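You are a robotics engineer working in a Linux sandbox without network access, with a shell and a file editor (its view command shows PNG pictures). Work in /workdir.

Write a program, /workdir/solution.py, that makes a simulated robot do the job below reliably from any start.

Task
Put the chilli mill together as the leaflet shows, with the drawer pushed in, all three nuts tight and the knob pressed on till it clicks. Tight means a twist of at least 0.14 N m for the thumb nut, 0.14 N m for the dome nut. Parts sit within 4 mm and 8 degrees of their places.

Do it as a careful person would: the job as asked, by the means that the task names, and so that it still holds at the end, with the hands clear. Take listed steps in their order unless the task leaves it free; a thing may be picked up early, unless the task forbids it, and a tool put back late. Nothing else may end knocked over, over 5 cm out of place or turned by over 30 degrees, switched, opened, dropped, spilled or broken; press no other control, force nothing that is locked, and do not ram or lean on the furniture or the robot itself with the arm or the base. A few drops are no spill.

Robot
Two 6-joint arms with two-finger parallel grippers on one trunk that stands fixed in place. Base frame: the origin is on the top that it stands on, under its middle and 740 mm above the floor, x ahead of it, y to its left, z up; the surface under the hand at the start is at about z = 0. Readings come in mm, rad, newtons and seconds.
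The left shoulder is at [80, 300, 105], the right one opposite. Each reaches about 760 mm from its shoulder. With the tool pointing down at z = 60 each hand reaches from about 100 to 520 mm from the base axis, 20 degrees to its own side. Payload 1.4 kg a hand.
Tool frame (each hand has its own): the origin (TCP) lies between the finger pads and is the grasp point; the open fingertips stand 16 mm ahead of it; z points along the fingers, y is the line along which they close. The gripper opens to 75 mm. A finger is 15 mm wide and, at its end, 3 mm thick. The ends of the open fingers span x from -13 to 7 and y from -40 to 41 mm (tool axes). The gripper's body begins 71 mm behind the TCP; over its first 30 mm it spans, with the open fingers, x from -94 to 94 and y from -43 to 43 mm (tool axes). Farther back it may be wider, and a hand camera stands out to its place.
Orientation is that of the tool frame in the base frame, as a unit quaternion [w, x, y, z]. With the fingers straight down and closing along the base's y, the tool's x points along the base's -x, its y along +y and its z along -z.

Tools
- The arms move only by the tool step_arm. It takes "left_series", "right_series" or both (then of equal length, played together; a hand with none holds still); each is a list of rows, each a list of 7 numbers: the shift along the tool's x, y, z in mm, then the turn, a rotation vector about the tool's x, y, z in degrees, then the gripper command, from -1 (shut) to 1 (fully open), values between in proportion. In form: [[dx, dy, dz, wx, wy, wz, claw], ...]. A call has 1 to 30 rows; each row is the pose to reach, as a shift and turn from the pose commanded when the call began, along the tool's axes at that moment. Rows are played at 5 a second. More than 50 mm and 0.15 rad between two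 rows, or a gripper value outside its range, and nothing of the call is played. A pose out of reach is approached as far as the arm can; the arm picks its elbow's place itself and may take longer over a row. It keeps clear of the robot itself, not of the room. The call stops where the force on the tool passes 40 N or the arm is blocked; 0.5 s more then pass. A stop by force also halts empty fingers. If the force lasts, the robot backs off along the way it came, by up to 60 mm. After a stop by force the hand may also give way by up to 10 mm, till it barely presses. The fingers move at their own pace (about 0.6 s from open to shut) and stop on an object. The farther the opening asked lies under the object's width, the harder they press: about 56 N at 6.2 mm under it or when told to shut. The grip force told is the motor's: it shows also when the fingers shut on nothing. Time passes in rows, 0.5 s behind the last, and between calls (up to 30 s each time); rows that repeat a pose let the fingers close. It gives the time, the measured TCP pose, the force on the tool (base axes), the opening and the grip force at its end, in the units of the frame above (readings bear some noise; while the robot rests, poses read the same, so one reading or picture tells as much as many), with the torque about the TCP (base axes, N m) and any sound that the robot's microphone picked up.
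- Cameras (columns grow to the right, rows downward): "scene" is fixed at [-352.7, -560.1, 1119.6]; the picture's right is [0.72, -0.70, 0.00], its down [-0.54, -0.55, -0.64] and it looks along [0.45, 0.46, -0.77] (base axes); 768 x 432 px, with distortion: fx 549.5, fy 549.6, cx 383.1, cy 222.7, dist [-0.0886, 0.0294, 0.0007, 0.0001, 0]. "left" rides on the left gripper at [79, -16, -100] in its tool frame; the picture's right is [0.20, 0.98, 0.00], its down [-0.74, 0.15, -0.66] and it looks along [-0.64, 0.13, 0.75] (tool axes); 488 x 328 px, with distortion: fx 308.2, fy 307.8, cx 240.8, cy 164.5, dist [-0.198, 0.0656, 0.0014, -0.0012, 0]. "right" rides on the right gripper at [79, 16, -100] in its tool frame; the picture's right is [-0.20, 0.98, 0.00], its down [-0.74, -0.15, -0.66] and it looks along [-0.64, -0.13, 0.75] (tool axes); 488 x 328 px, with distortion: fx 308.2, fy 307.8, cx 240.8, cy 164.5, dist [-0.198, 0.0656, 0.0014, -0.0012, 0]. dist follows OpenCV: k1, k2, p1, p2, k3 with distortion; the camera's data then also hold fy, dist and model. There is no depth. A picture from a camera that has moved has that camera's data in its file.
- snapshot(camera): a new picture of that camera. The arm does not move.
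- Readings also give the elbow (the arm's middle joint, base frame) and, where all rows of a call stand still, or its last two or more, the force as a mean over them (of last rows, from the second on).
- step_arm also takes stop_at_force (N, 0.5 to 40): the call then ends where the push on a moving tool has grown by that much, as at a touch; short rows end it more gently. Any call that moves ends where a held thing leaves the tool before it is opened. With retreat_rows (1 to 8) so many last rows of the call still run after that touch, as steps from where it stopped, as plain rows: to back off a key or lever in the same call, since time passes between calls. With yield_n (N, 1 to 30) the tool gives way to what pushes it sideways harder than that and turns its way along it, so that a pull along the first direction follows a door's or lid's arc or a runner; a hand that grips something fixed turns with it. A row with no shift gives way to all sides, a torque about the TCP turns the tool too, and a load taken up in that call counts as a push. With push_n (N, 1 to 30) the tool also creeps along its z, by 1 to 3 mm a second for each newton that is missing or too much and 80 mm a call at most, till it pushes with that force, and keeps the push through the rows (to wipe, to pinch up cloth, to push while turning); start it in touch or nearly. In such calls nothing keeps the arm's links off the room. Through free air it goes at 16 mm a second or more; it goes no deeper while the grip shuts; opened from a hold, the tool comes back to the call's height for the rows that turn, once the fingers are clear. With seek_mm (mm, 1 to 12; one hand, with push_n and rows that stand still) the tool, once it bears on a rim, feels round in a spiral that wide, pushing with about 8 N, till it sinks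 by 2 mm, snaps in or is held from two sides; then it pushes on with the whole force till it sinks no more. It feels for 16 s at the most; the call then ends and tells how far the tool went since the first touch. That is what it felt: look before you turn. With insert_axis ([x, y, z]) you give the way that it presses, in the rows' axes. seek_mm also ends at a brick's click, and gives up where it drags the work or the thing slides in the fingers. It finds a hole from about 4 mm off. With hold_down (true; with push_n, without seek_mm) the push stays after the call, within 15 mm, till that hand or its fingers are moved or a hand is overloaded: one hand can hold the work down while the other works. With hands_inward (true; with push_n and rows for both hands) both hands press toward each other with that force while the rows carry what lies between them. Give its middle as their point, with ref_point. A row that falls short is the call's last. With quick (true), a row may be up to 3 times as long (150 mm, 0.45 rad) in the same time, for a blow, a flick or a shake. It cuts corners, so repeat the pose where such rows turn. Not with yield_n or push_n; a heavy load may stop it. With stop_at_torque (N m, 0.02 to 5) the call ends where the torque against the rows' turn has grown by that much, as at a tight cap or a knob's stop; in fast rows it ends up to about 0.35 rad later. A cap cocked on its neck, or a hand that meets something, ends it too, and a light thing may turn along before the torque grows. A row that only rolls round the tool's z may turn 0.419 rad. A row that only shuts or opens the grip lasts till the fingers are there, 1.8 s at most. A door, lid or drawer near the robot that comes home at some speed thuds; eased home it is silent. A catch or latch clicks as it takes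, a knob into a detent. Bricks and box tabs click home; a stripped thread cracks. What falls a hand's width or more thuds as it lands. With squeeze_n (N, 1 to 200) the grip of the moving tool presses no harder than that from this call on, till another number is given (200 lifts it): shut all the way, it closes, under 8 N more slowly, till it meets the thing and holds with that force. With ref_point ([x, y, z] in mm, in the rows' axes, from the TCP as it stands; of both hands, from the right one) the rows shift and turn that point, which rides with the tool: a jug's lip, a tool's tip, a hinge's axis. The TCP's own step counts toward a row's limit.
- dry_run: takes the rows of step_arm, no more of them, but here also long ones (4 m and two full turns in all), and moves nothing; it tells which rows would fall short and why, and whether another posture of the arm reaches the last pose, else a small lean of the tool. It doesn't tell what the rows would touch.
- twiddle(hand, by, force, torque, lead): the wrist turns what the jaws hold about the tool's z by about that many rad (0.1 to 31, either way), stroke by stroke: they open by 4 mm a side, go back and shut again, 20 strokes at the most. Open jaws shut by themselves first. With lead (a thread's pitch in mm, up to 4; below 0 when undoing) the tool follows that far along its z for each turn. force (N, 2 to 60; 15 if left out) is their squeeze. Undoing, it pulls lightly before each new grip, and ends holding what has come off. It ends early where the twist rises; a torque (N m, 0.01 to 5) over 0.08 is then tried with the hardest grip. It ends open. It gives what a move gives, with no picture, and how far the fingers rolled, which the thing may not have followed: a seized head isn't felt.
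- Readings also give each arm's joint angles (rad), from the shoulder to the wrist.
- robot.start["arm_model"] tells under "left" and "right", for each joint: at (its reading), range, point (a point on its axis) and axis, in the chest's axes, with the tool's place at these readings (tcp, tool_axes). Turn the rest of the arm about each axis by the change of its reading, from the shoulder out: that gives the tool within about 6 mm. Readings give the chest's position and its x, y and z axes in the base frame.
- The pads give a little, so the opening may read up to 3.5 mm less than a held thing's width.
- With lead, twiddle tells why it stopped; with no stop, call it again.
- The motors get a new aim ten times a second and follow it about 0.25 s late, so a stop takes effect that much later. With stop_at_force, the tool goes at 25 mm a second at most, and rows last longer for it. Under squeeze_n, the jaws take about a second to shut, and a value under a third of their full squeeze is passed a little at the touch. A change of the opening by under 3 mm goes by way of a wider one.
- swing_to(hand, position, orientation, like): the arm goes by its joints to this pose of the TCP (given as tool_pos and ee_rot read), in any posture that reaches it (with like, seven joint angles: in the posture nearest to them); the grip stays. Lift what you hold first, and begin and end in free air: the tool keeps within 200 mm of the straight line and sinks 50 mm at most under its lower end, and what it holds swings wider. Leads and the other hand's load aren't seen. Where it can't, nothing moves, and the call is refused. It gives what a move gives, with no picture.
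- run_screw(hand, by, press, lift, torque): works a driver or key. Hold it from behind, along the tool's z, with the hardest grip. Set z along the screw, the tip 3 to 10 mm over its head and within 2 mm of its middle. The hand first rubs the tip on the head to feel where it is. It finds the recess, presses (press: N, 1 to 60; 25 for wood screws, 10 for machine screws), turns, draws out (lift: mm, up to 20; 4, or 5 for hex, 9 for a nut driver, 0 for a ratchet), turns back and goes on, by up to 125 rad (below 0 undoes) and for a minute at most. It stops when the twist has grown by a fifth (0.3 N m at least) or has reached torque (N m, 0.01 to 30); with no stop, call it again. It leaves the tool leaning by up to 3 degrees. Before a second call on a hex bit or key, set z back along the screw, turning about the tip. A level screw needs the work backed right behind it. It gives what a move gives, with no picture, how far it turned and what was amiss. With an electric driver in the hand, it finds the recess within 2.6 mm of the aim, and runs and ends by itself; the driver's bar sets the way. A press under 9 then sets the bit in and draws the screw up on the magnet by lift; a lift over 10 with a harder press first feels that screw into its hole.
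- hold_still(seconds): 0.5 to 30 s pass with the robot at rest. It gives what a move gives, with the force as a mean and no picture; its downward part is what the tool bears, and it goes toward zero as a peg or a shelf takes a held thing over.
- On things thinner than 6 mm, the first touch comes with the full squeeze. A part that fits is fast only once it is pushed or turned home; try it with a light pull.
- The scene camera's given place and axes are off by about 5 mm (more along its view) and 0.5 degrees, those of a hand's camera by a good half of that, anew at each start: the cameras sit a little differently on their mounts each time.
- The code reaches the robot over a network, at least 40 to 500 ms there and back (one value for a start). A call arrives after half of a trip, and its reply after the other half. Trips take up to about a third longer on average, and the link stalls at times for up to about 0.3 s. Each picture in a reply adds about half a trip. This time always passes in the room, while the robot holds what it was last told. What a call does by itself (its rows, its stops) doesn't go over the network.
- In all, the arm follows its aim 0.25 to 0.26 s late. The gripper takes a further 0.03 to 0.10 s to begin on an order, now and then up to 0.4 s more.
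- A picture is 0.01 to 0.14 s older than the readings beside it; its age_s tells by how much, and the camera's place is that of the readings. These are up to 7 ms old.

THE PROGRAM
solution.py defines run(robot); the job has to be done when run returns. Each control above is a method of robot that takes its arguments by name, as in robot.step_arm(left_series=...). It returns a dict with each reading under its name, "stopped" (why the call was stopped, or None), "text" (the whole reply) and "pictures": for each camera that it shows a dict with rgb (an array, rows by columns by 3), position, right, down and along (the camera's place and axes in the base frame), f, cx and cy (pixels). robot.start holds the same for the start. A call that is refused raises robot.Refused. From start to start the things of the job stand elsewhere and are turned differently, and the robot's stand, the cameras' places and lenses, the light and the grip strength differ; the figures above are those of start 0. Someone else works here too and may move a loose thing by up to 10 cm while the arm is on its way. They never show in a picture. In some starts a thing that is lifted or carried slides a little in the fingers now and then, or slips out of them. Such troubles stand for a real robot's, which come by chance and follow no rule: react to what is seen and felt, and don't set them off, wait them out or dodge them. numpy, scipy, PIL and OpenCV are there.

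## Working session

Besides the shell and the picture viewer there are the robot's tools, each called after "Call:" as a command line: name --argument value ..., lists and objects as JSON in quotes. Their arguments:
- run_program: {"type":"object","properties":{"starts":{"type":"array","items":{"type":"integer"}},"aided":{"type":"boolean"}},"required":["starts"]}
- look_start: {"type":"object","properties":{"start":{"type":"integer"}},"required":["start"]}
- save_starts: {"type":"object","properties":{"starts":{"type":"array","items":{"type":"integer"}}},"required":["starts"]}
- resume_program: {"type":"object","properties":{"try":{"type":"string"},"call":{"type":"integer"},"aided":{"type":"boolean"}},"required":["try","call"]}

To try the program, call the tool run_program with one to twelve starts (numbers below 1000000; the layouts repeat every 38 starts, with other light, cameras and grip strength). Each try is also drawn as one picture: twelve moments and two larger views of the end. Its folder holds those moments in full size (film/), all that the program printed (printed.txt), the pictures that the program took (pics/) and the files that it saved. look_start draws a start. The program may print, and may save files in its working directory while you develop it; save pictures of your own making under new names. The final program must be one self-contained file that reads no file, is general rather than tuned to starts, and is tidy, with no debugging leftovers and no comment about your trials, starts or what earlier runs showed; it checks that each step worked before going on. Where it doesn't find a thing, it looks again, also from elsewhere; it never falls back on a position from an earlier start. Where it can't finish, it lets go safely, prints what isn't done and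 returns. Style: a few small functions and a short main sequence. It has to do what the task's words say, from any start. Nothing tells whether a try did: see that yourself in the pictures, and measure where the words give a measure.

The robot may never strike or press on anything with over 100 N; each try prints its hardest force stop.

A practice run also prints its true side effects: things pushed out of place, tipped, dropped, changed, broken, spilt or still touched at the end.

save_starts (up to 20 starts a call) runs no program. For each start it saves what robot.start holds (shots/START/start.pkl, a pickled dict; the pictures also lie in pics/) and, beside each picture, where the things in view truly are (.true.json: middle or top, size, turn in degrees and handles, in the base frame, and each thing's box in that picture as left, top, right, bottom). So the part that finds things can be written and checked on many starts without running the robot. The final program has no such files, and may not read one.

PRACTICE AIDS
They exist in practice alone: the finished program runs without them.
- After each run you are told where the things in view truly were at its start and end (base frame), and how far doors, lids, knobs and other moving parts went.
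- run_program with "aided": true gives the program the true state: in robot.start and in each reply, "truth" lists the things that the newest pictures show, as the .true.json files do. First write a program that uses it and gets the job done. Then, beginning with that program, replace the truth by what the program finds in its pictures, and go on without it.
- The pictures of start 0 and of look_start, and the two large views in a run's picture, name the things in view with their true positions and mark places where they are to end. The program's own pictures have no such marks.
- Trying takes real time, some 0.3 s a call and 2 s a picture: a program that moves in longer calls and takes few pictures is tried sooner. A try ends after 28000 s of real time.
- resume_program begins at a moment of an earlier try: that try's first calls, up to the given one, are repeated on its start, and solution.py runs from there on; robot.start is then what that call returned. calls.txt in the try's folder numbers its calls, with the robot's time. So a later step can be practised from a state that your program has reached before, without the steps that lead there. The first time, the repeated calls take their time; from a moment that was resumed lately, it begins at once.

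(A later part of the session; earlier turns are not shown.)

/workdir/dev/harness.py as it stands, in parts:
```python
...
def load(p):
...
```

```bash
cd /workdir/dev; cat src/70_handle.py src/90_main.py
```

```text
# ---------------------------------------------------------------- handling

def regard_load(bench, arm):
    """Check that the load is still held, and correct the grip from a new picture."""
    load = arm.load
    if not arm.holds(load.kind):
        raise Trouble('the %s is not in the fingers' % load.kind.name)
    view, others = look(bench, arm), without(bench.things(), load)
    pad = arm.tool @ move(z=PAD)
    down = unit(-pad[2, :3] * (1, 0, 1))
    slips = [(1.5, 0, move())] + [(5, 0.1 + slide / 600 + abs(swing) / 900, move(*slide * down, pitch=swing))
                                  for swing in (0, 20, -20, 45, -45) for slide in (0, 10, 20, 30)]
    best = 0.25
    for play, handicap, slip in slips:
        prior = spread(play, 0.4, play, 0.5, 1.5 * play, 0.5)
        prior[3:, 3:] += 9 * np.outer(load.pose[2, :3] @ pad[:3, :3], load.pose[2, :3] @ pad[:3, :3])
        pose, fit = fit_thing(view, Thing(load.shape, pad @ slip @ inv(pad) @ load.pose, load.kind), prior, others, pad)
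        if fit.support - handicap > best and fit.length > 60:
            best, arm.grip = fit.support - handicap, inv(arm.tool) @ pose
        if best > 0.42:
            break
    load.pose = arm.tool @ arm.grip


def check_grip(bench, carry):
    """Make sure that the load sits in the fingers about as planned."""
    arm = carry.arm
    regard_load(bench, arm)
    slip = untwist(move(z=-PAD) @ arm.grip @ carry.tool @ move(z=PAD))
    if norm(slip[:3]) > 7 or norm(slip[3:]) > 16:
        raise Trouble('the %s has slid in the fingers' % arm.load.kind.name)


def best_opening(bench, part, carry):
    """What the pick of a carry costs with the opening that suits it best, and that opening."""
    joints, obstacles = carry.arm.joints_for(carry.pick(part))[None], without(bench.obstacles(), part)
    return min((bench.posture_cost(carry.arm, joints, opening, obstacles)[0] - opening / 20, opening)
               for opening in np.minimum(part.kind.width + np.array([26, 20, 16, 12]), OPEN))


def approach(bench, part, carry):
    """Bring the open hand before a part; tell whether that lies as it was planned for."""
    arm, expected = carry.arm, part.pose
    planned, opening = best_opening(bench, part, carry)
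    arm.set_opening(opening)
    part.failed.append((carry, 6, 25))
    travel(bench, arm, move(z=12) @ carry.pick(part) @ move(z=-38))
    support = track(bench, look(bench, arm), part, 5)
    if not support:
        bench.forget(part)
        return False
    if support < 0.52 and not part.vetted:
        part.failed.pop()
        scrutinise(bench, part)
        return False
    change, (cost, opening) = untwist(inv(expected) @ part.pose), best_opening(bench, part, carry)
    if norm(change[:3]) > 12 or norm(change[3:]) > 15:
        part.failed, part.vetted = [], False
    elif cost > planned + 5:
        part.failed.pop()
    else:
        arm.set_opening(opening)
        return True
    return False


def lift(bench, arm):
    arm.follow(arm.line(bench.way_out(arm.load)[-1] @ inv(arm.load.pose) @ arm.tool, 70))


def grasp(bench, part, carry):
    """Close the hand on a part. If the fingertips stick on what it stands on, lift them and aim higher."""
    arm, rise, sticking = carry.arm, 0, False
    for _ in range(4):
        if sticking:
            rise += 1.5
            arm.follow(arm.line(move(z=8) @ arm.tool))
        sticking = arm.settle(arm.line(move(z=rise) @ carry.pick(part), 70), 1.5, limit=10)
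        track(bench, look(bench, arm), part, 2)
        miss = norm((move(z=rise) @ carry.pick(part) - arm.tool)[:3, 3])
        if miss < 2.2 + rise / 3:
            break
    if miss > 6:
        raise Trouble('the hand does not get to the %s' % part.kind.name)
    off = untwist(inv(carry.pick(part)) @ arm.tool)
    arm.set_opening(0, squeeze_n=200)
    if not arm.holds(part.kind):
        let_go(bench, arm)
        bench.forget(part)
        raise Trouble('the fingers do not close on the %s' % part.kind.name)
    arm.load, arm.grip = part, inv(carry.tool @ twist(off * (1, 0, 1, 0, 1, 0)))


def take(bench, part, carry):
    grasp(bench, part, carry)
    lift(bench, carry.arm)
    check_grip(bench, carry)
    bench.vain_looks = 0


def align(bench, arm, pose, within):
    """Bring the load to a pose in the air, by sight."""
    for _ in range(4):
        arm.settle(arm.line(pose @ inv(arm.grip), 60), 0.8 * within)
        regard_load(bench, arm)
        miss = norm((arm.load.pose - pose)[:3, 3] * (1, 1, 0.4))
        if miss < within + 0.4:
            return
    if miss > within + 2.5:
        raise Trouble('the %s cannot be lined up' % arm.load.kind.name)


def steer(arm, poses, **options):
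    """Take the load through poses, whatever it touches."""
    return arm.follow(arm.nearest(poses @ inv(arm.grip), arm.grip[:3, 3]), **options)


def let_go(bench, arm):
    """Open the hand and draw it back along the line that leaves the most room."""
    arm.load = None
    arm.set_opening(arm.opening + 15)
    tool, obstacles = arm.tool, bench.obstacles() + arm.twin.body()
    back, up = -tool[:3, 2], np.array([0, 0, 1])
    level = unit((back - 0.3 * tool[:3, 0]) * (1, 1, 0))

    def cost(path):
        points, radii, room = arm.balls(path, arm.opening)
        on_the_way = np.minimum(bench.crowding(points, radii, room, obstacles), 30).mean()
        return on_the_way + 0.1 * min(bench.crowding(points[-1], radii, room + 16, obstacles), 300) + len(path) / 10

    paths = [arm.line(move(*length * unit(way)) @ tool, 70) for length in (40, 70)
             for way in (back + 0.15 * up, back + up, up, back + level, level + 0.3 * up)]
    arm.follow(min(paths, key=cost), rest=1)


def set_down(bench, arm, pose):
    """Put the load on the board, and see how it comes to rest."""
    part = arm.load
    travel(bench, arm, move(z=25) @ pose @ inv(arm.grip))
    regard_load(bench, arm)
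    arm.settle(arm.line(move(z=6) @ pose @ inv(arm.grip), 60), 1.5, limit=10)
    regard_load(bench, arm)
    steer(arm, move(z=np.array([4, 2, 0, -1, -1.5])) @ pose)
    let_go(bench, arm)
    part.failed, part.vetted = [], False
    if not track(bench, look(bench, arm), part, 4):
        bench.forget(part)


def put_by(bench, arm, choice):
    """Set the load down where the grip that the hand has allows; each further choice is a worse place."""
    part = arm.load
    held = np.reshape([held for held, _ in stopovers(bench, part, (0, 0.8 * part.kind.tipping, 90, 104, 135, 180), [inv(arm.grip)])], (-1, 4, 4))
    drops = np.repeat((0, 7, 15), len(held))
    poses = move(z=drops) @ np.tile(held, (3, 1, 1))
    costs = bench.posture_cost(arm, arm.joints_for(poses @ inv(arm.grip)), arm.opening + 15, without(bench.obstacles(), part))
    costs += drops + lean(poses) / 3 + norm((poses - part.pose)[:, :3, 3], axis=1) / 100
    for _ in range(choice):
        costs[norm((poses - poses[np.argmin(costs)])[:, :3, 3], axis=1) < 50] += BLOCKED
    set_down(bench, arm, poses[np.argmin(costs)])


def choose(bench, parts, way, aside=False):
    """The part and the carry that cost the least, among those that the robot allows."""
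    for _ in range(30):
        part, carry = min(((part, plan(bench, part, way, aside)) for part in parts), key=lambda option: option[1].cost)
        if carry.cost >= BLOCKED:
            break
        make_room(bench, carry.arm)
        ends = way @ inv(way[0]) @ carry.goal if carry.final else carry.goal[None]
        if all(map(carry.arm.allows, (carry.pick(part), *ends @ carry.tool))):
            return part, carry
    bench.forget(part)
    raise Trouble('no grip on the %s leads to its place' % part.kind.name)


def fetch(bench, kind, way):
    """Pick up a part with a grip that suits its goal, gripping it anew on the way if need be."""
    for _ in range(7):
        part, carry = choose(bench, locate(bench, kind), way)
        if approach(bench, part, carry):
            take(bench, part, carry)
            if carry.final:
                return carry
            set_down(bench, carry.arm, carry.goal)
    raise Trouble('the %s cannot be picked up' % kind.name)


def recover(bench):
    """After a mishap, get both hands empty and clear."""
    for arm in bench.arms:
        for choice in range(3):
            if arm.load in bench.loose and arm.holds(arm.load.kind):
                with suppress(Trouble):
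                    lift(bench, arm)
                with suppress(Trouble):
                    put_by(bench, arm, choice)
        if arm.load in bench.loose:
            bench.forget(arm.load)
        if arm.load or bench.crowding(*arm.balls(arm.read, arm.opening), bench.things()) >= BLOCKED:
            let_go(bench, arm)


# ---------------------------------------------------------------- the job

STEPS = (
    (fit_drawer, Seat(DRAWER, (-30, 0, 21.5))),
    (fit_part, Seat(SPINDLE, (0, 0, 66), (Gate(6.3, wobble, 2.5, 6),), hover=12)),
    (fit_part, Seat(RING, (0, 0, 72.3), (Gate(116), Gate(7.2, corner_first, 2.5, 5, 4, depth=7)))),
    (fit_part, Seat(HOPPER, (0, 0, 79.8), (Gate(109), Gate(18.5, wobble, 4.5, depth=19)))),
    (fit_thumb_nut, Seat(NUT, (0, 66, 84.3), (Gate(13.7, wobble, 3.5),), proud=7)),
    (fit_thumb_nut, Seat(NUT, (0, -66, 84.3), (Gate(13.7, wobble, 3.5),), proud=7)),
    (fit_part, Seat(LID, (0, 0, 132.4), (Gate(55.5, wobble, 2, depth=18), Gate(33, wobble, 3, depth=20), Gate(5.5, wobble, 3, 2, depth=5)))),
    (fit_part, Seat(SPACER, (0, 0, 153.3), (Gate(34.6, wobble, 2, depth=18), Gate(12.3, wobble, 3, depth=13)))),
    (fit_part, Seat(CRANK, (0, 0, CRANK_HEIGHT), (Gate(23.6, wobble, 3, depth=10), Gate(11.1, wobble, 2.5, 2, 12, 11),
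                                           Gate(6.5, wobble, 1.5, 2, 4)))),
    (fit_dome_nut, Seat(DOME, (0, 0, 177), (Gate(10.9, wobble, 3.5),), proud=6)),
    (fit_knob, Seat(KNOB, (0, -78.1, 170.7), (Gate(20.2, wobble, 3.5, depth=12),), sight=sight_crank)),
)


def attempt(bench, step, *arguments):
    """Try a step and tell whether it worked; if not, get ready for a new try."""
    try:
        step(bench, *arguments)
        return True
    except Trouble as trouble:
        print(trouble)
        with suppress(Trouble):
            recover(bench)
        return False


def inspect(bench, done):
    """After a mishap, see how the crank stands, and check the part fitted last if it is one that can fall off."""
    if any(part.kind is CRANK for part in bench.fitted):
        sight_crank(bench, close_look(bench, bench.case.pose[:3, 3] + (0, 0, CRANK_HEIGHT)))
    if bench.fitted and (bench.fitted[-1].kind is SPINDLE or len(bench.fitted) > done):
        bench.loose.append(bench.fitted.pop())
        confirm(bench, bench.loose[-1], bench.loose[-1].pose)


def assemble(bench):
    """Work through the steps, going back if a fitted part has fallen off; tell how many are done."""
    done, mishaps = 0, [0] * len(STEPS)
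    while done < len(STEPS) and max(mishaps) < 8:
        if attempt(bench, *STEPS[done]):
            done += 1
        else:
            mishaps[done] += 1
            attempt(bench, inspect, done)
            done = min(done, len(bench.fitted))
    return done


def run(robot):
    bench, done = Bench(robot), 0
    if attempt(bench, survey) or attempt(bench, survey):
        done = assemble(bench)
        for arm in bench.arms:
            attempt(bench, make_room, arm)
    left = [seat.kind.name for _, seat in STEPS[done:]]
    print('not done: ' + ', '.join(left) if left else 'the mill is put together')
```

```bash
cd /workdir/dev; cat src/80_fit.py
```

```text
# ---------------------------------------------------------------- fitting

@dataclass
class Gate:
    """A height over its seat at which a part may catch, and the way in which it is worked past that."""
    height: float
    way: object = None
    radius: float = 0
    tilt: float = 0
    turn: float = 0
    depth: float = 6        # how far it can go on below


@dataclass
class Seat:
    """Where a kind of part belongs in the case's frame, and what lies on its way there."""
    kind: Kind
    place: tuple
    gates: tuple = ()
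    proud: float = 0        # how high it rests before it is screwed or pressed home
    hover: float = 5
    sight: object = None    # finds in a picture a seat that can move


def wobble(gate, above, attempt, skid):
    """Poses over the seat that come down on a gate and circle there, low side first, making up for the skid."""
    fall = np.arange(above, 2, -3)[1:]
    row = np.arange(-len(fall), 30)
    angle = row * np.pi / (5 if gate.tilt else 3)
    vigour = np.interp(row, (2, 6, 20, 28), (0, 0.6, 1, 0))
    radius = gate.radius * vigour * (1 + 0.2 * attempt)
    turn = gate.turn * vigour * (1 + 0.7 * min(attempt, 2.4))
    tilt = gate.tilt * np.interp(row, (2, 5, 18, 27), (0, 1, 1, 0))
    x, y = np.outer(skid, np.interp(row, (0, 4, 22, 29), (0, -3, -3.5, 0))) + radius * [np.cos(angle), np.sin(angle)]
    z = np.r_[fall, np.interp(range(30), (0, 4, 22, 29), (1, -3.5, -4, -gate.depth - 3))]
    return move(x, y, gate.height + z, -tilt * np.sin(angle), tilt * np.cos(angle), turn * np.sin(row * np.pi / 7))


def corner_first(gate, above, attempt, skid):
    """Poses that dip one corner of a square into its pocket, drag it into the pocket's corner and set the square straight."""
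    corner = np.where(skid < 0, -1, 1) * ((1, 1), (-1, -1), (1, 1), (1, -1), (-1, 1), (1, 1))[attempt]
    row = np.arange(30)
    pitch, roll = np.outer(corner * (1, -1), np.interp(row, (0, 2, 18, 24), (0, 1, 1, 0))) * gate.tilt
    x, y = (np.outer(corner, np.interp(row, (0, 2, 7, 17, 24, 29), (0, -1, -1, 2, 1.2, 0))) * gate.radius
            + np.outer(skid, np.interp(row, (6, 10, 24, 29), (0, -2, -3, 0))))
    z = np.interp(row, (0, 2, 7, 17, 24, 29), (above, 4, -2, -4.5, -7, -gate.depth - 3))
    return move(x, y, gate.height + z, roll, pitch, gate.turn * np.interp(row, (9, 12, 22, 27), (0, 1, 1, 0)) * np.sin(row * np.pi / 4))


def work_down(bench, carry, seat):
    """Lower the load onto its seat through one gate after the other."""
    def height():
        return (inv(carry.goal) @ arm.load.pose)[2, 3]

    arm = carry.arm
    for gate, below in zip(seat.gates, [*(gate.height for gate in seat.gates[1:]), seat.proud]):
        first = gate is seat.gates[0]
        if not gate.way:
            align(bench, arm, carry.goal @ move(z=gate.height + 6), 2)
            continue
        for attempt in range(7):
            if height() < gate.height - np.clip((gate.height - below) / 2, 2.3, 5):
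                break
            if attempt == 6:
                raise Trouble('the %s does not go down' % seat.kind.name)
            if seat.sight:
                align(bench, arm, carry.goal @ move(z=gate.height + seat.hover + 2), 3)
                carry.goal = frame(carry.goal[:3, :3], seat.sight(bench, look(bench, arm))[:3, 3])
            if attempt or first or height() > gate.height + 12:
                align(bench, arm, carry.goal @ move(z=gate.height + (seat.hover if first else 4)), 1)
            skid = (arm.skid(arm.load.pose[:3, 3]) @ carry.goal[:3, :3])[:2]
            steer(arm, carry.goal @ gate.way(gate, height() - gate.height, attempt, skid))
            regard_load(bench, arm)


def bring(bench, seat, goal):
    """Fetch a part and lower it onto its seat; the hand still holds it."""
    rise = seat.gates[0].height + seat.hover + 6
    carry = fetch(bench, seat.kind, lifted(goal, rise))
    travel(bench, carry.arm, carry.goal @ move(z=rise + 14) @ inv(carry.arm.grip))
    check_grip(bench, carry)
    work_down(bench, carry, seat)
    return carry


def on_seat(part, seat):
    off = untwist(inv(seat) @ part.pose)
    return norm(off[:3]) < (3 if part.kind is KNOB else 3.5) and norm(off[3:5]) < 6


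def confirm(bench, part, seat, views=()):
    """Count a loose part as fitted if one of two pictures shows it at the pose of its seat."""
    part.pose, views = seat, list(views)
    for index in range(2):
        views += [close_look(bench, part.middle, views)] if index == len(views) else []
        pose, part.pose = part.pose, seat
        if not track(bench, views[index], part, 2):
            part.pose = pose
        elif on_seat(part, seat):
            bench.loose.remove(part)
            bench.fitted.append(part)
            part.pose = part.pose if part.kind is CRANK else seat
            return part
    if part.pose is seat:
        bench.forget(part)
    raise Trouble('the %s is not on its seat' % part.kind.name)


def retrace(bench, seat, goal):
    """Look for a part that was lost over its seat, where it may lie or hang on a gate."""
    for part in list(bench.lost):
        if part.kind is seat.kind and norm((part.pose - goal)[:2, 3]) < 30:
            view = close_look(bench, Thing(part.shape, goal).middle)
            heights = goal[2, 3] + np.array([0, seat.proud, *(gate.height for gate in seat.gates)])
            pose, fit = max((fit_thing(view, Thing(part.shape, guess, part.kind), spread(2, 2, 2, 3, 3, 8), bench.things())
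                             for guess in move(*goal[:2, 3], heights, yaw=heading(part.pose))), key=lambda option: option[1].support)
            if fit.support > 0.42:
                part.pose = pose
                bench.lost.remove(part)
                bench.loose.append(part)


def fit_part(bench, seat):
    """Put a part on its seat, unless a mishap has left it there."""
    goal = bench.case.pose @ move(*seat.place)
    retrace(bench, seat, goal)
    for part in locate(bench, seat.kind):
        turn = heading(part.pose) - wrap(heading(part.pose) - heading(goal), 360 / part.kind.symmetry)
        place = move(*goal[:2, 3], np.clip(part.pose[2, 3], goal[2, 3], goal[2, 3] + seat.proud), yaw=turn)
        if on_seat(part, place):
            return confirm(bench, part, place)
    carry = bring(bench, seat, goal)
    part = carry.arm.load
    let_go(bench, carry.arm)
    return confirm(bench, part, carry.goal @ move(z=seat.proud), [look(bench, carry.arm)])


def clear_lane(bench):
    """Set aside what stands in the drawer's way."""
    lane = Thing(DRAWER_LANE, bench.case.pose)
    for _ in range(10):
        parts = [part for part in bench.loose if part.kind is not DRAWER and lane.distance(apply(part.pose, part.shape.points)).min() < 0]
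        if not parts:
            return
        part, carry = choose(bench, parts, lifted(bench.case.pose @ move(z=170)), aside=True)
        if approach(bench, part, carry):
            take(bench, part, carry)
            set_down(bench, carry.arm, carry.goal)
        search(bench, lambda: part.kind not in bench.missing())
    raise Trouble("the drawer's way is not free")


def slide_in(bench, arm, home):
    """Set the drawer's rear end on the ledge, put one corner into the case and then the other."""
    rear = move(65)
    mouth = home @ move(-25)
    for side in (-1, 1, -1, 1):
        row = np.arange(30)
        x = np.interp(row, (0, 3, 9, 17, 22, 29), (-14, -12, -1, 3, 10, 28))
        y = np.interp(row, (9, 16, 20, 26), (-6, 4, 4, 0)) * side
        z = np.interp(row, (0, 4, 20, 29), (4, -2.5, -2, 0.5))
        yaw = np.interp(row, (15, 22), (-11, 0)) * side + np.interp(row, (19, 22, 29), (0, 2.5, 0)) * (-1) ** row
        poses = mouth @ move(x, y, z, yaw=yaw) @ move(pitch=np.interp(row, (16, 24), (3, 0))) @ inv(rear)
        align(bench, arm, poses[0], 1.5)
        steer(arm, poses)
        regard_load(bench, arm)
        if (inv(mouth) @ arm.load.pose @ rear)[0, 3] > 15:
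            return
    raise Trouble('the drawer does not go in')


def push_home(bench, drawer, home):
    """Push the drawer in by its pull with shut fingers."""
    start, end = (pose @ move(-66) for pose in (drawer.pose @ move(-3), home @ move(8)))
    tools, own = grips(PULL)
    side, *grip = cheapest(bench.stance_costs(PULL, [end, start, move(z=30) @ start], without(bench.obstacles(), drawer), own))
    arm, tool = bench.arms[side], tools[tuple(grip)]
    arm.set_opening(0)
    travel(bench, arm, move(z=30) @ start @ tool)
    look(bench, arm)
    arm.settle(arm.line(start @ tool))
    arm.follow(arm.line(end @ move(4) @ tool, 25))
    arm.follow(arm.line(move(z=10) @ end @ move(-20) @ tool))


def fit_drawer(bench, seat):
    home = bench.case.pose @ move(*seat.place)
    drawer = locate(bench, DRAWER)[0]
    if norm((inv(home) @ drawer.pose)[:3, 3] - (-35, 0, 0)) > 45 or abs((drawer.pose - home)[2, 3]) > 7:
        clear_lane(bench)
        carry = fetch(bench, DRAWER, home @ move([-64, -103, -103, -104], [0, 18, -18, 0], [0, 5, 5, 20], yaw=[0, -11, 11, 0]))
        arm, drawer = carry.arm, carry.arm.load
        travel(bench, arm, home @ move(-104, 0, 20) @ inv(arm.grip))
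        check_grip(bench, carry)
        slide_in(bench, arm, home)
        let_go(bench, arm)
        track(bench, look(bench, arm), drawer, 3)
    push_home(bench, drawer, home)
    drawer.pose = home
    if not track(bench, close_look(bench, apply(home, np.array([[-45, 0, 22]]))[0]), drawer, 3):
        bench.forget(drawer)
        raise Trouble('the drawer is not seen in the case')
    if (inv(home) @ drawer.pose)[0, 3] < -2.5:
        raise Trouble('the drawer is not pushed in')
    drawer.pose = home
    bench.loose.remove(drawer)
    bench.fitted.append(drawer)


def best_stroke(bench, kind, pose, obstacles):
    """The arm and the tool poses, in the nut's frame, of the longest clockwise turn that there is room for."""
    tools, own = grips(kind)
    costs = bench.stance_costs(kind, [pose] * 3, obstacles, 1.5 * own) + BLOCKED * np.array([bool(arm.load) for arm in bench.arms])[:, None, None, None]
    worst = np.maximum.accumulate([np.roll(costs, steps, 1) for steps in range(19)])
    steps, side, *grip = cheapest(worst + 80 / (np.arange(19) + 0.01)[:, None, None, None, None])
    if worst[(steps, side, *grip)] >= BLOCKED or steps < 3:
        raise Trouble('there is no room to turn the %s' % kind.name)
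    return bench.arms[side], move(yaw=-np.linspace(0, 10 * steps, steps // 2 + 2)) @ tools[tuple(grip)]


def stroke(arm, turn, width):
    """Open, swing back, grip lightly and turn along these joint rows."""
    back = turn[np.argmin(norm(turn - arm.read, axis=1))::-1]
    aims = arm.ahead(np.concatenate([[arm.read], back, [turn[0]] * 4, turn[1:]]))
    claws = np.where(np.arange(len(aims)) < len(back) + 3, 2 * (width + 9) / OPEN - 1, -1)
    return arm.command(aims, claws, squeeze_n=14, quick=True)


def nut_height(bench, arm, nut, goal):
    """How far over its seat a new picture shows the nut."""
    bench.fitted.remove(nut)
    view = look(bench, arm)
    pose, fit = fit_thing(view, nut, spread(1, 1, 1.5, 0.5, 0.5, 1), bench.things())
    bench.fitted.append(nut)
    if fit.support > 0.3:
        nut.pose = goal @ move(z=(inv(goal) @ pose)[2, 3])
    return (inv(goal) @ nut.pose)[2, 3]


def screw_down(bench, nut, goal):
    """Run a nut down in light, quick strokes, then tighten it till two slow ones in a row meet the torque."""
    arm, tools = best_stroke(bench, nut.kind, goal, without(bench.obstacles(), nut))
    height, width = (inv(goal) @ nut.pose)[2, 3], nut.kind.width
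    arm.set_opening(width + 14)
    travel(bench, arm, goal @ move(z=height + 15) @ tools[0] @ move(z=-25))
    look(bench, arm)
    arm.settle(arm.line(goal @ move(z=height) @ tools[0]))
    for count in range(90):
        reply = stroke(arm, arm.nearest(goal @ move(z=height - 0.3) @ tools), width)
        if count % 2 or height < 2.5 or reply['stopped']:
            height = nut_height(bench, arm, nut, goal)
        if height < 1.2 or not arm.holds(nut.kind):
            break
    angles = np.arange(2, min((len(tools) - 2) * 20, 110), 3.0)
    tight = 0
    for _ in range(16):
        pose = goal @ move(z=max(height - 0.3, 0))
        turn = arm.nearest(pose @ tools)
        arm.set_opening(width + 10)
        arm.follow(turn[np.argmin(norm(turn - arm.read, axis=1))::-1])
        height = nut_height(bench, arm, nut, goal)
        arm.settle(arm.line(pose @ tools[0]))
        arm.set_opening(0, squeeze_n=200)
        if not arm.holds(nut.kind):
            break
        reply = arm.follow(arm.nearest(pose @ move(yaw=-angles) @ tools[0]), stop_at_torque=0.25)
        tight = tight + 1 if reply['stopped'] and arm.holds(nut.kind) else 0
        if tight == 2:
            break
    let_go(bench, arm)
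    if tight < 2 or nut_height(bench, arm, nut, goal) > 2.5:
        raise Trouble('the %s does not get tight' % nut.kind.name)


def fitted_at(bench, seat):
    """The part on a seat, fitted now if it is not there yet."""
    place = bench.case.pose @ move(*seat.place)
    there = [part for part in bench.fitted if part.kind is seat.kind and norm((part.pose - place)[:3, 3]) < 15]
    return there[0] if there else fit_part(bench, seat)


def fit_thumb_nut(bench, seat):
    screw_down(bench, fitted_at(bench, seat), bench.case.pose @ move(*seat.place))


def crank_pin(bench):
    """The crank, and the seat of the knob on its pin."""
    crank = next(part for part in bench.fitted if part.kind is CRANK)
    x, y, _ = apply(crank.pose, np.array([(0, -78.1, 25.9)]))[0]
    return crank, move(x, y, bench.case.pose[2, 3] + CRANK_HEIGHT + 5.7, yaw=heading(crank.pose))


def sight_crank(bench, view):
    """Find in a picture how the crank stands, since it turns at a touch; give the seat on its pin."""
    crank, hub = crank_pin(bench)[0], bench.case.pose @ move(z=CRANK_HEIGHT)
    prior, others = spread(1.5, 1.5, 1.5, 2, 2, 6), without(bench.things(), crank)
    pose, fit = max((fit_thing(view, Thing(CRANK.shape, guess, CRANK), prior, others, hub)
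                     for guess in move(*hub[:3, 3], yaw=heading(crank.pose) + np.arange(0, 360, 15))),
                    key=lambda option: option[1].evidence)
    if fit.evidence > 7:
        crank.pose = pose
    return crank_pin(bench)[1]


def fit_dome_nut(bench, seat):
    """The spindle turns freely, so the right hand holds the crank while the left one screws."""
    nut, goal = fitted_at(bench, seat), bench.case.pose @ move(*seat.place)
    (crank, pin), (tools, own), holder = crank_pin(bench), grips(CRANK_PIN), bench.arms[1]
    turning = [Thing(HAND, goal @ move(z=20, yaw=yaw) @ move(pitch=150)) for yaw in (-20, -90)]
    costs = bench.stance_costs(CRANK_PIN, [pin], without(bench.obstacles(), crank) + turning, own, dip=-0.3)[1]
    if costs.min() >= BLOCKED:
        raise Trouble('the crank cannot be held')
    tool = tools[cheapest(costs)]
    holder.set_opening(30)
    travel(bench, holder, move(z=15) @ pin @ tool @ move(z=-30))
    holder.settle(holder.line(sight_crank(bench, look(bench, holder)) @ tool))
    holder.set_opening(0, squeeze_n=200)
    holder.load, holder.grip = crank, inv(holder.tool) @ crank.pose
    if not 3 < holder.opening < 16:
        raise Trouble('the crank cannot be held')
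    screw_down(bench, nut, goal)
    let_go(bench, holder)
    sight_crank(bench, look(bench, holder))


def press(arm, force):
    """Press the load straight down with a force, then ease off."""
    here = arm.read
    strain = arm.strain(here, arm.load.pose[:3, 3], (0, 0, -force))
    shares = np.array([0.3, 0.6, 0.8, 1, 1, 1, 0.5, 0])[:, None]
    return arm.command(here + shares * strain + arm.lead(here, shares * np.clip(strain / 0.01, -1, 1)))


def press_home(bench, arm, goal):
    """Press the knob on till it is heard to snap, or is seen to be home after a firm press."""
    for force in (6, 12, 18, 24, 24):
        if lean(arm.load.pose) > 10:
            break
        snapped = press(arm, force).get('heard') in ('snap', 'click')
        regard_load(bench, arm)
        if (arm.load.pose - goal)[2, 3] < (3 if snapped else 1.5 if force > 12 else -np.inf):
            return
    raise Trouble('the knob does not click')


def turn_crank(bench, arm, place):
    """Bring the knob in the hand to its place: that turns the crank as in the leaflet and sets the spindle straight."""
    crank, axis = crank_pin(bench)[0], bench.case.pose
    for _ in range(5):
        knob = arm.load.pose
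        x, y = (inv(axis) @ knob)[:2, 3]
        angle = np.degrees(np.arctan2(x, -y))
        crank.pose = axis @ move(z=(crank.pose - axis)[2, 3], yaw=angle)
        if norm((knob - place)[:3, 3] * (1, 0.8, 0.6)) < 1.2:
            return
        share = np.linspace(0, 1, int(abs(angle) / 1.5) + 3)
        arc = (axis @ move(yaw=-angle * share) @ inv(axis) @ knob)[:, :3, 3]
        arc += np.outer(share, place[:3, 3] - arc[-1])
        arm.settle(arm.nearest(move(*(arc - knob[:3, 3]).T) @ arm.tool, arm.grip[:3, 3]))
        regard_load(bench, arm)


def fit_knob(bench, seat):
    """Put the knob on its pin, or grip it there if a mishap has left it so; press it on and set the crank."""
    goal = crank_pin(bench)[1]
    retrace(bench, seat, goal)
    knob = locate(bench, KNOB)[0]
    if norm((knob.pose - goal)[:3, 3]) < 12:
        _, carry = choose(bench, [knob], lifted(goal))
        if not approach(bench, knob, carry):
            raise Trouble('the knob is not on its pin')
        grasp(bench, knob, carry)
    else:
        carry = bring(bench, seat, goal)
    arm, knob, place = carry.arm, carry.arm.load, bench.case.pose @ move(*seat.place)
    try:
        press_home(bench, arm, goal)
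        bench.unsteady = CRANK, KNOB, SPINDLE, LID, SPACER, DOME
        turn_crank(bench, arm, place)
    finally:
        let_go(bench, arm)
    confirm(bench, knob, place @ move(yaw=heading(knob.pose)), [look(bench, arm)])
```

```bash
cd /workdir/dev; cat /tmp/d28.py; echo ------; cat /tmp/r179.py; echo -----; cat /tmp/smoke.py; echo -----; cat /tmp/pall.py; echo ----; cat exp.py; echo ----; cat again.py
```

```text
import sys; sys.path.insert(0,'/workdir/dev')
from p import *
for s in (28,27,37,4,0,17):
    b=bench(s); b.loose=[p for p in b.loose if p.kind is KNOB]
    for f,seat in STEPS[:-1]: b.fitted.append(Thing(seat.kind.shape,b.case.pose@move(*seat.place),seat.kind))
    nut=b.fitted[-1]; goal=nut.pose
    (crank, pin), (tools, own), holder = crank_pin(b), grips(CRANK_PIN), b.arms[1]
    turning = [Thing(HAND, goal @ move(z=20, yaw=yaw) @ move(pitch=150)) for yaw in (-20, -90)]
    costs = b.stance_costs(CRANK_PIN, [pin], without(b.obstacles(), crank) + turning, own, dip=-0.3)[1]
    tool=tools[cheapest(costs)]; j=holder.joints_for(pin@tool)
    print(s,'cost %.1f'%costs.min(),'tilt %.0f'%(180-lean(tool)),j, 'miss',(holder.tool_at(j)-pin@tool)[:3,3], holder.lengths, holder.base)
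    holder.read=j; holder.load=crank; holder.grip=inv(holder.tool)@crank.pose
    a,t=best_stroke(b,DOME,goal,without(b.obstacles(),nut)); print('   ',a.side,len(t),'tilt %.0f'%(180-lean(t[0])))
------
import sys; sys.path.insert(0,'/workdir/dev')
from again import *
np.set_printoptions(precision=0,suppress=True)
b,R,(f,seat)=at('025_179','0',70)
pc=Bench.path_cost
def path_cost(s,arm,path):
    c=pc(s,arm,path)
    if arm.load and arm.load.kind is DRAWER:
        points, radii, room = arm.balls(path, arm.opening); by={}
        for t in without(s.obstacles()+arm.twin.body(),arm.load):
            x=3*(s.crowding(points,radii,room+16,[t])-s.crowding(points,radii,room+16,[])).sum()
            if x>1: by[{id(v):k for k,v in H.named().items()}.get(id(t.shape))]=round(x)
        z=arm.tool_at(path)[:,2,3]
        print(len(path),'cost %.0f'%c,'z',z[::len(z)//7],'self %.0f'%(np.clip(18 - arm.self_gap(path, arm.twin.read), 0, 50) ** 2 / 15).sum(),by)
    return c
Bench.path_cost=path_cost
try: f(b,seat)
except Stop: pass
-----
import sys; sys.path.insert(0,'/workdir/dev')
from again import *
H.log=lambda *a:0
d=rundir('024_114'); L=log_of(d)
n=max(i for i in range(818) if L[i][0]=='snapshot'); decode(L,n); b,a,v=view_at(d,L,n)
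print(untwist(sight_crank(b,v)))
mill.look=lambda b,a:v
mill.travel=lambda *a:0
for x in b.arms: x.set_opening=lambda *a,**k:0
inspect(b,len(b.fitted)); 
knob=[p for p in b.loose if p.kind is KNOB][0]; a.load=knob; a.grip=inv(grips(KNOB)[0][0,26,0])
def al(b,arm,pose,w): arm.load.pose=pose; print('align',pose[:3,3],w)
def st(arm,poses): arm.load.pose=poses[-1]; print('steer',poses[-1][:3,3])
mill.align=al; mill.steer=st; mill.regard_load=lambda *a:0
for f,seat in STEPS[1:]:
    G=b.case.pose@move(*seat.place); knob.pose=G@move(z=130); print(seat.kind.name); work_down(b,Carry(0,a,np.eye(4),G),seat)
print(untwist(wobble(STEPS[8][1].gates[1],4,3,np.zeros(2)))[::3].round(1))
a.load=None
n=[i for i in range(100) if L[i][0]=='snapshot' and L[i][1]['camera']!='scene'][1]; decode(L,n); b,a,v=view_at(d,L,n); b.loose=[]
for x in b.arms: x.set_opening=lambda *a,**k:0
mill.look=lambda b,a:v
mill.travel=lambda b,a,t:print('travel',a.side,t[:3,3])
close_look(b,np.array([200,100,19.]),[v])
bare=np.zeros(table_grid(b,4).shape[:2],bool); recognise(b,v,bare); print([p.kind.name for p in b.loose],[p.kind.name for p in b.hints])
close_look(b,np.array([200,100,19.]),[v]); clear_lane(b)
-----
import sys; sys.path.insert(0,sys.argv[1]); import mill; sys.path.insert(0,'/workdir/dev')
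from p import *
for s in map(int,sys.argv[2:]):
    b=bench(s); out=[]
    for f,seat in STEPS:
        kind=seat.kind; ps=[p for p in b.loose if p.kind is kind]; G=b.case.pose@move(*seat.place)
        if not ps: b.fitted.append(Thing(kind.shape,G,kind)); continue
        p=ps[0]; txt=kind.name[-4:]
        for k in range(3):
            c=plan(b,p,way(b,seat)); txt+=' %s%.0f/%d'%(c.arm.side[0],c.cost,180-lean(c.tool))
            if c.final or c.cost>=BLOCKED: break
            p.pose=after(b,p,c.goal)
        out.append(txt); b.loose.remove(p); p.pose=G; b.fitted.append(p)
        if kind in (NUT,DOME):
            a,t=best_stroke(b,kind,G,without(b.obstacles(),p)); out[-1]+=' [%s%d/%d]'%(a.side[0],len(t),180-lean(t[0]))
    print(s,' | '.join(out),flush=True)
----
import harness as H; from harness import log,state
import traceback,time
H.trace('plan','approach')
from truth import *
TRUE={}
def tru(*names):
    return ' '.join('%s%s y%d t%d'%(t['name'].split()[-1],np.array(t['centre']),t['yaw'],t['tilt']) for t in H.R.last.get('truth',[]) if (not names or any(n in t['name'] for n in names)) and t['name'] in NAMES and (t['centre'][2]>65 or names and names[0] in t['name']))
def spy(name,after=None,before=None,quiet=False):
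    f=getattr(mill,name)
    def g(*a,**k):
        if before: before(*a)
        q=H.QUIET[0]; H.QUIET[0]=q or quiet
        try: r=f(*a,**k)
        finally: H.QUIET[0]=q
        if after: after(r,*a)
        return r
    g.__name__=name; setattr(mill,name,g); mill.STEPS=tuple((g if s is f else s,seat) for s,seat in mill.STEPS)
def desc(p): return '%s %s lean %.0f'%(p.kind.name,p.middle.round(),lean(p.pose))
def recog(r,b,v,bare,*a):
    for p in b.loose: H.mark(v,v.edges([p],b.things())[:,0])
    for s in r: H.mark(v,s+np.random.randn(200,3)*2,0)
    log('recognise',len(r),'left; missing',[k.name for k in b.missing()])
spy('find_mill',lambda r,b: log('MILL',untwist(b.case.pose)),quiet=True)
spy('recognise',recog,quiet=True)
spy('identify',lambda r,b,v,s,t: log('   identify',s.round(),t,'->',desc(r[0]),'%.2f'%r[1]) if r[1]>.4 else 0,quiet=True)
spy('close_look',before=lambda b,p,*a: log('close_look',p.round()))
spy('search',lambda r,b,d: log('SEARCHED',[desc(p) for p in b.loose],'missing',[k.name for k in b.missing()]))
spy('nut_height',lambda r,b,a,n,g: log('HEIGHT %.1f'%r,tru('nut','crank')))
spy('stroke',lambda r,a,t,w: log('   stroke T',np.array(r[a.side+'_wrist_torque']),'w',a.opening))
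spy('best_stroke',lambda r,*a: log('best_stroke',r[0].side,len(r[1]),'tilt %.0f'%(180-lean(r[1][0]))))
spy('regard_load',lambda r,b,a: log('  load',a.load.kind.name,untwist(inv(b.case.pose)@a.load.pose),tru(a.load.kind.name.split()[-1],'spindle')))
spy('press',lambda r,a,F: log('press',F,r[a.side+'_contact_force']))

spy('let_go',lambda r,b,a: log('let go',a.tool[:3,3]))
spy('confirm',lambda r,b,*a: log('CONFIRMED',r.kind.name,tru()))

spy('track',lambda r,b,v,p,s: log('  NOT TRACKED',p.kind.name) if not r else 0)
LIMIT=[1e9]
def attempt(b,f,*a):
    name=f.__name__
    if a and isinstance(a[0],Seat): i=[s for _,s in mill.STEPS].index(a[0]); name='%d %s'%(i,a[0].kind.name); H.save(str(i) if not os.path.exists('ck_%d.pkl'%i) else '%d_%d'%(i,H.R.n),b)
    if H.R.sim>LIMIT[0] and f.__name__!='make_room': raise Over
    log('STEP',name)
    try: f(b,*a); log('DONE',name); return True
    except Trouble as e:
        log('TROUBLE',e); print(name,':',e)
        try: mill.recover(b)
        except Trouble as e: log('TROUBLE in recover',e); print('recover:',e)
mill.attempt=attempt
import os
def main(robot,limit=1e9,ck=None,first=0,last=99):
    R=H.begin(robot); LIMIT[0]=limit
    try:
        if not ck: mill.STEPS=mill.STEPS[:last+1]; mill.run(R)
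        else:
            b=H.restore(ck)
            for f,seat in mill.STEPS[first:last+1]:
                if not any(attempt(b,f,seat) or (attempt(b,mill.inspect,[s for _,s in mill.STEPS].index(seat)) and False) for _ in range(3)): break
            for a in b.arms: mill.make_room(b,a)
    except Over: print('OVER TIME')
    except Exception: log(traceback.format_exc()); print(traceback.format_exc()[-600:])
    finally: H.end()

def light(v):
    import copy
    w=copy.copy(v); w.rgb=np.uint8(v.rgb); w.smooth=None
    for k in ('gradients','grain'): w.__dict__.pop(k,0)
    return w
def keep(b,views,part): H.save('v%d'%H.R.n,(b,[light(v) for v in views],part,H.R.last.get('truth',[])))
def said(r,b,views,part):
    t=Thing(part.shape,r[0],part.kind); log('LIKELIEST',desc(part),'->',desc(t),'%.2f'%r[1],'| TRUE',true_of(part.kind,t.middle))
    for v in views: H.mark(v,v.edges([t])[:,0])
def true_of(kind,near):
    ts=[t for t in H.R.last.get('truth',[]) if t['name'] in NAMES and NAMES[t['name']][0] is kind]
    t=min(ts,key=lambda t: norm(t['centre']-near),default=None)
    return t and (t['centre'],t['tilt'])
spy('likeliest',said,before=keep,quiet=True)
def chaos(robot,limit):
    R=H.begin(robot); rng=np.random.default_rng(H.START); b=Bench(R); res=[]
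    try:
        attempt(b,mill.survey)
        seats=[s for _,s in mill.STEPS[:5]+mill.STEPS[6:]]; w=np.array([1,1.5,2,1,2.5,1.5,1.5,2,3,3.]); order=rng.choice(10,10,False,w/w.sum())
        for i in order:
            if R.sim>limit: break
            seat=seats[i]; kind=seat.kind; goal=b.case.pose@move(*seat.place); rise=seat.gates[0].height+seat.hover+6 if seat.gates else 0
            way=lifted(goal,rise) if seat.gates else goal@move([-64,-103,-103],[0,18,-18],[0,5,5],yaw=[0,-11,11]); st={}
            def over(c): return (c.goal@move(z=rise+14) if seat.gates else goal@move(-104,0,20))@inv(c.arm.grip)
            def drop(b):
                c=mill.fetch(b,kind,way); a=c.arm; mill.make_room(b,a); path=b.route(a,a.nearest(over(c))); aims=a.ahead(path); k=int(rng.uniform(0,.75)*len(path))
                a.command(aims[:k+3],np.where(np.arange(len(aims[:k+3]))<k,-1,min(2*(kind.width+14)/OPEN-1,1))); log('DROPPED',kind.name,a.tool[:3,3]); st['dropped']=R.sim
                a.set_opening(0); mill.regard_load(b,a)
            def again(b):
                if kind is NUT and len([p for p in b.loose if p.kind is NUT])==1 and not st.get('both'): st['both']=1; mill.search(b,lambda: NUT not in b.missing())
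                keepoff=[p for p in b.loose if p in before and p.kind is kind]
                for p in keepoff: p.kind=CRANK_PIN
                try: c=mill.fetch(b,kind,way)
                finally:
                    for p in keepoff: p.kind=kind
                mill.travel(b,c.arm,over(c)); mill.check_grip(b,c); st['tilt']=true_of(kind,c.arm.load.middle); st['t']=R.sim; mill.put_by(b,c.arm,0)
            H.save('c%d'%R.n,b)
            for _ in range(2):
                if 'dropped' not in st: attempt(b,drop)
            before=list(b.loose)
            for n in range(4):
                if 'tilt' not in st and R.sim-st.get('dropped',0)<420: attempt(b,again)
            r='%s %s n%d %ds'%(kind.name,'FAIL' if 'tilt' not in st else 'ok' if st['tilt'] and st['tilt'][1]<12 else 'WRONG %s'%(st['tilt'],),n,st.get('t',R.sim)-st.get('dropped',0)); log('RESULT',r); print('RESULT',r)
    except Exception: log(traceback.format_exc()); print(traceback.format_exc()[-600:])
    finally: H.end()
----
"""replay a logged run from a checkpoint; at(run,ck,hook) """
from cases import *
class Stop(Exception): pass
class Play:
    Refused=type('Refused',(Exception,),{})
    def __init__(s,L,n): s.L=L; s.n=n; s.start=L[0][2]; s.until=10**9
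    def __getattr__(s,name):
        if name.startswith('__'): raise AttributeError
        def g(**k):
            if s.n>=s.until: raise Stop
            s.n+=1; e=s.L[s.n]; assert e[0]==name,(s.n,e[0],name); decode(s.L,s.n); return e[2]
        return g
def at(run,ck,until=10**9):
    d=rundir(run); L=log_of(d); f=d+'/ck_%s.pkl'%ck; R=Play(L,pickle.load(open(f,'rb'))); R.until=until; b=H.restore(f,R)
    mill.Arm.settle=H._settle; H.log=lambda *a:0; H.QUIET[0]=True
    return b,R,STEPS[int(str(ck).split('_')[0])]
```

```bash
cd /workdir/dev; cat p.py; ls /workdir; ls /workdir/shots | head -50; cat /workdir/shots/28/pics/*scene.true.json | python -c "
import json,sys
d=json.load(sys.stdin)
for t in (d if isinstance(d,list) else d.get('things',d)):
    print(t)
" | cut -c1-260 | grep -i -E "leaf|board|case"
```

```text
import sys; sys.path.insert(0,'/workdir/dev')
from replay import *
import pickle,time
def way(b,seat):
    G=b.case.pose@move(*seat.place)
    return G@move([-64,-103,-103,-104],[0,18,-18,0],[0,5,5,20],yaw=[0,-11,11,0]) if seat.kind is DRAWER else lifted(G,seat.gates[0].height+seat.hover+6)
def after(b,p,G):
    a=lean(G); h=unit(np.cross((0,0,1),G[:3,2])); f=0 if a<=p.kind.tipping else 90 if abs(a-90)<16 else a; m=apply(G,p.shape.middle)[0]
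    return b.resting(p.shape,move(*m)@twist([0,0,0,*(f-a)*h])@move(*-m)@G)
def bench(s):
    if s>=100: d=rundir('019_%d'%(s-100)); return H.restore(d+'/ck_0.pkl',Fake(pickle.load(open(d+'/log.pkl','rb'))[2]))
    b=Bench(Fake(pickle.load(open(f'/workdir/shots/{s}/start.pkl','rb')))); from_truth(b,shot_truth(s)); return b
if __name__=='__main__':
  for s in map(int,sys.argv[1:]):
    b=bench(s); out=[]; t=time.time()
    for f,seat in STEPS:
        kind=seat.kind; ps=[p for p in b.loose if p.kind is kind]; G=b.case.pose@move(*seat.place)
        if not ps: out.append('-'); b.fitted.append(Thing(kind.shape,G,kind)); continue
        p=ps[0]; txt=kind.name[:3]
        try:
            for k in range(3):
                c=plan(b,p,way(b,seat)); txt+=' %s%.0f/%d'%(c.arm.side[0],c.cost,180-lean(c.tool))
                if c.final and c.cost<BLOCKED: break
                txt+='s%d>%d'%(lean(c.skew),lean(c.goal)); p.pose=after(b,p,c.goal)
                if c.cost>=BLOCKED: raise Trouble
        except Trouble: txt+=' XXX'
        if not(c.final and c.cost<3 and k==0): out.append(txt)
        b.loose.remove(p); p.pose=G; b.fitted.append(p)
    print(s,'%.0fs'%(time.time()-t),' | '.join(out),flush=True)
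dev
pics
runs
shots
solution.py
start0
0
1
10
11
12
13
14
15
16
17
18
19
2
20
21
22
23
24
25
26
27
28
29
3
30
31
32
33
34
35
36
37
4
5
6
7
8
9
{'name': 'leaflet', 'centre': [464.0, -380.0, 133.0], 'size': [420.0, 193.0, 265.0], 'yaw': -90.0, 'tilt': 0, 'foot_top_z': [0.0, 265.0], 'box': [494, 15, 659, 140]}
{'name': 'mill case', 'centre': [310.0, 510.0, 59.0], 'size': [180.0, 140.0, 98.0], 'yaw': -90.0, 'tilt': 0, 'foot_top_z': [10.0, 108.0], 'box': [260, 168, 332, 233]}
{'name': 'white prep board', 'centre': [335.0, 510.0, 5.0], 'size': [760.0, 320.0, 10.0], 'yaw': -90.0, 'tilt': 0, 'foot_top_z': [0.0, 10.0], 'box': [161, 122, 436, 280]}
```

```bash
cd /workdir/dev; ls /workdir/shots/28/pics/; for s in 0 28 27 37 4; do python - <<E
import json,glob
for f in glob.glob('/workdir/shots/$s/pics/*.true.json'):
    d=json.load(open(f))
    for t in (d if isinstance(d,list) else d.get('things',d)):
        if 'leaf' in t['name'] or 'case' in t['name']: print($s,f[-16:],t['name'],t['centre'],t['size'],t['yaw'])
E
done
```

```text
000_left.json
000_left.png
000_left.true.json
000_right.json
000_right.png
000_right.true.json
000_scene.json
000_scene.png
000_scene.true.json
0 _scene.true.json leaflet [610.0, 92.0, 133.0] [420.0, 193.0, 265.0] -90.0
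0 _scene.true.json mill case [310.0, 10.0, 59.0] [180.0, 140.0, 98.0] -90.0
0 _right.true.json leaflet [610.0, 92.0, 133.0] [420.0, 193.0, 265.0] -90.0
0 _right.true.json mill case [310.0, 10.0, 59.0] [180.0, 140.0, 98.0] -90.0
0 0_left.true.json leaflet [610.0, 92.0, 133.0] [420.0, 193.0, 265.0] -90.0
0 0_left.true.json mill case [310.0, 10.0, 59.0] [180.0, 140.0, 98.0] -90.0
28 _scene.true.json leaflet [464.0, -380.0, 133.0] [420.0, 193.0, 265.0] -90.0
28 _scene.true.json mill case [310.0, 510.0, 59.0] [180.0, 140.0, 98.0] -90.0
28 _right.true.json leaflet [464.0, -380.0, 133.0] [420.0, 193.0, 265.0] -90.0
28 _right.true.json mill case [310.0, 510.0, 59.0] [180.0, 140.0, 98.0] -90.0
28 0_left.true.json leaflet [464.0, -380.0, 133.0] [420.0, 193.0, 265.0] -90.0
28 0_left.true.json mill case [310.0, 510.0, 59.0] [180.0, 140.0, 98.0] -90.0
27 _scene.true.json mill case [310.0, 410.0, 59.0] [180.0, 140.0, 98.0] -90.0
27 _right.true.json mill case [310.0, 410.0, 59.0] [180.0, 140.0, 98.0] -90.0
27 0_left.true.json mill case [310.0, 410.0, 59.0] [180.0, 140.0, 98.0] -90.0
37 _scene.true.json mill case [310.0, 210.0, 59.0] [180.0, 140.0, 98.0] -90.0
37 _right.true.json mill case [310.0, 210.0, 59.0] [180.0, 140.0, 98.0] -90.0
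37 0_left.true.json mill case [310.0, 210.0, 59.0] [180.0, 140.0, 98.0] -90.0
4 _scene.true.json mill case [310.0, 110.0, 59.0] [180.0, 140.0, 98.0] -90.0
4 _right.true.json mill case [310.0, 110.0, 59.0] [180.0, 140.0, 98.0] -90.0
4 0_left.true.json mill case [310.0, 110.0, 59.0] [180.0, 140.0, 98.0] -90.0
```

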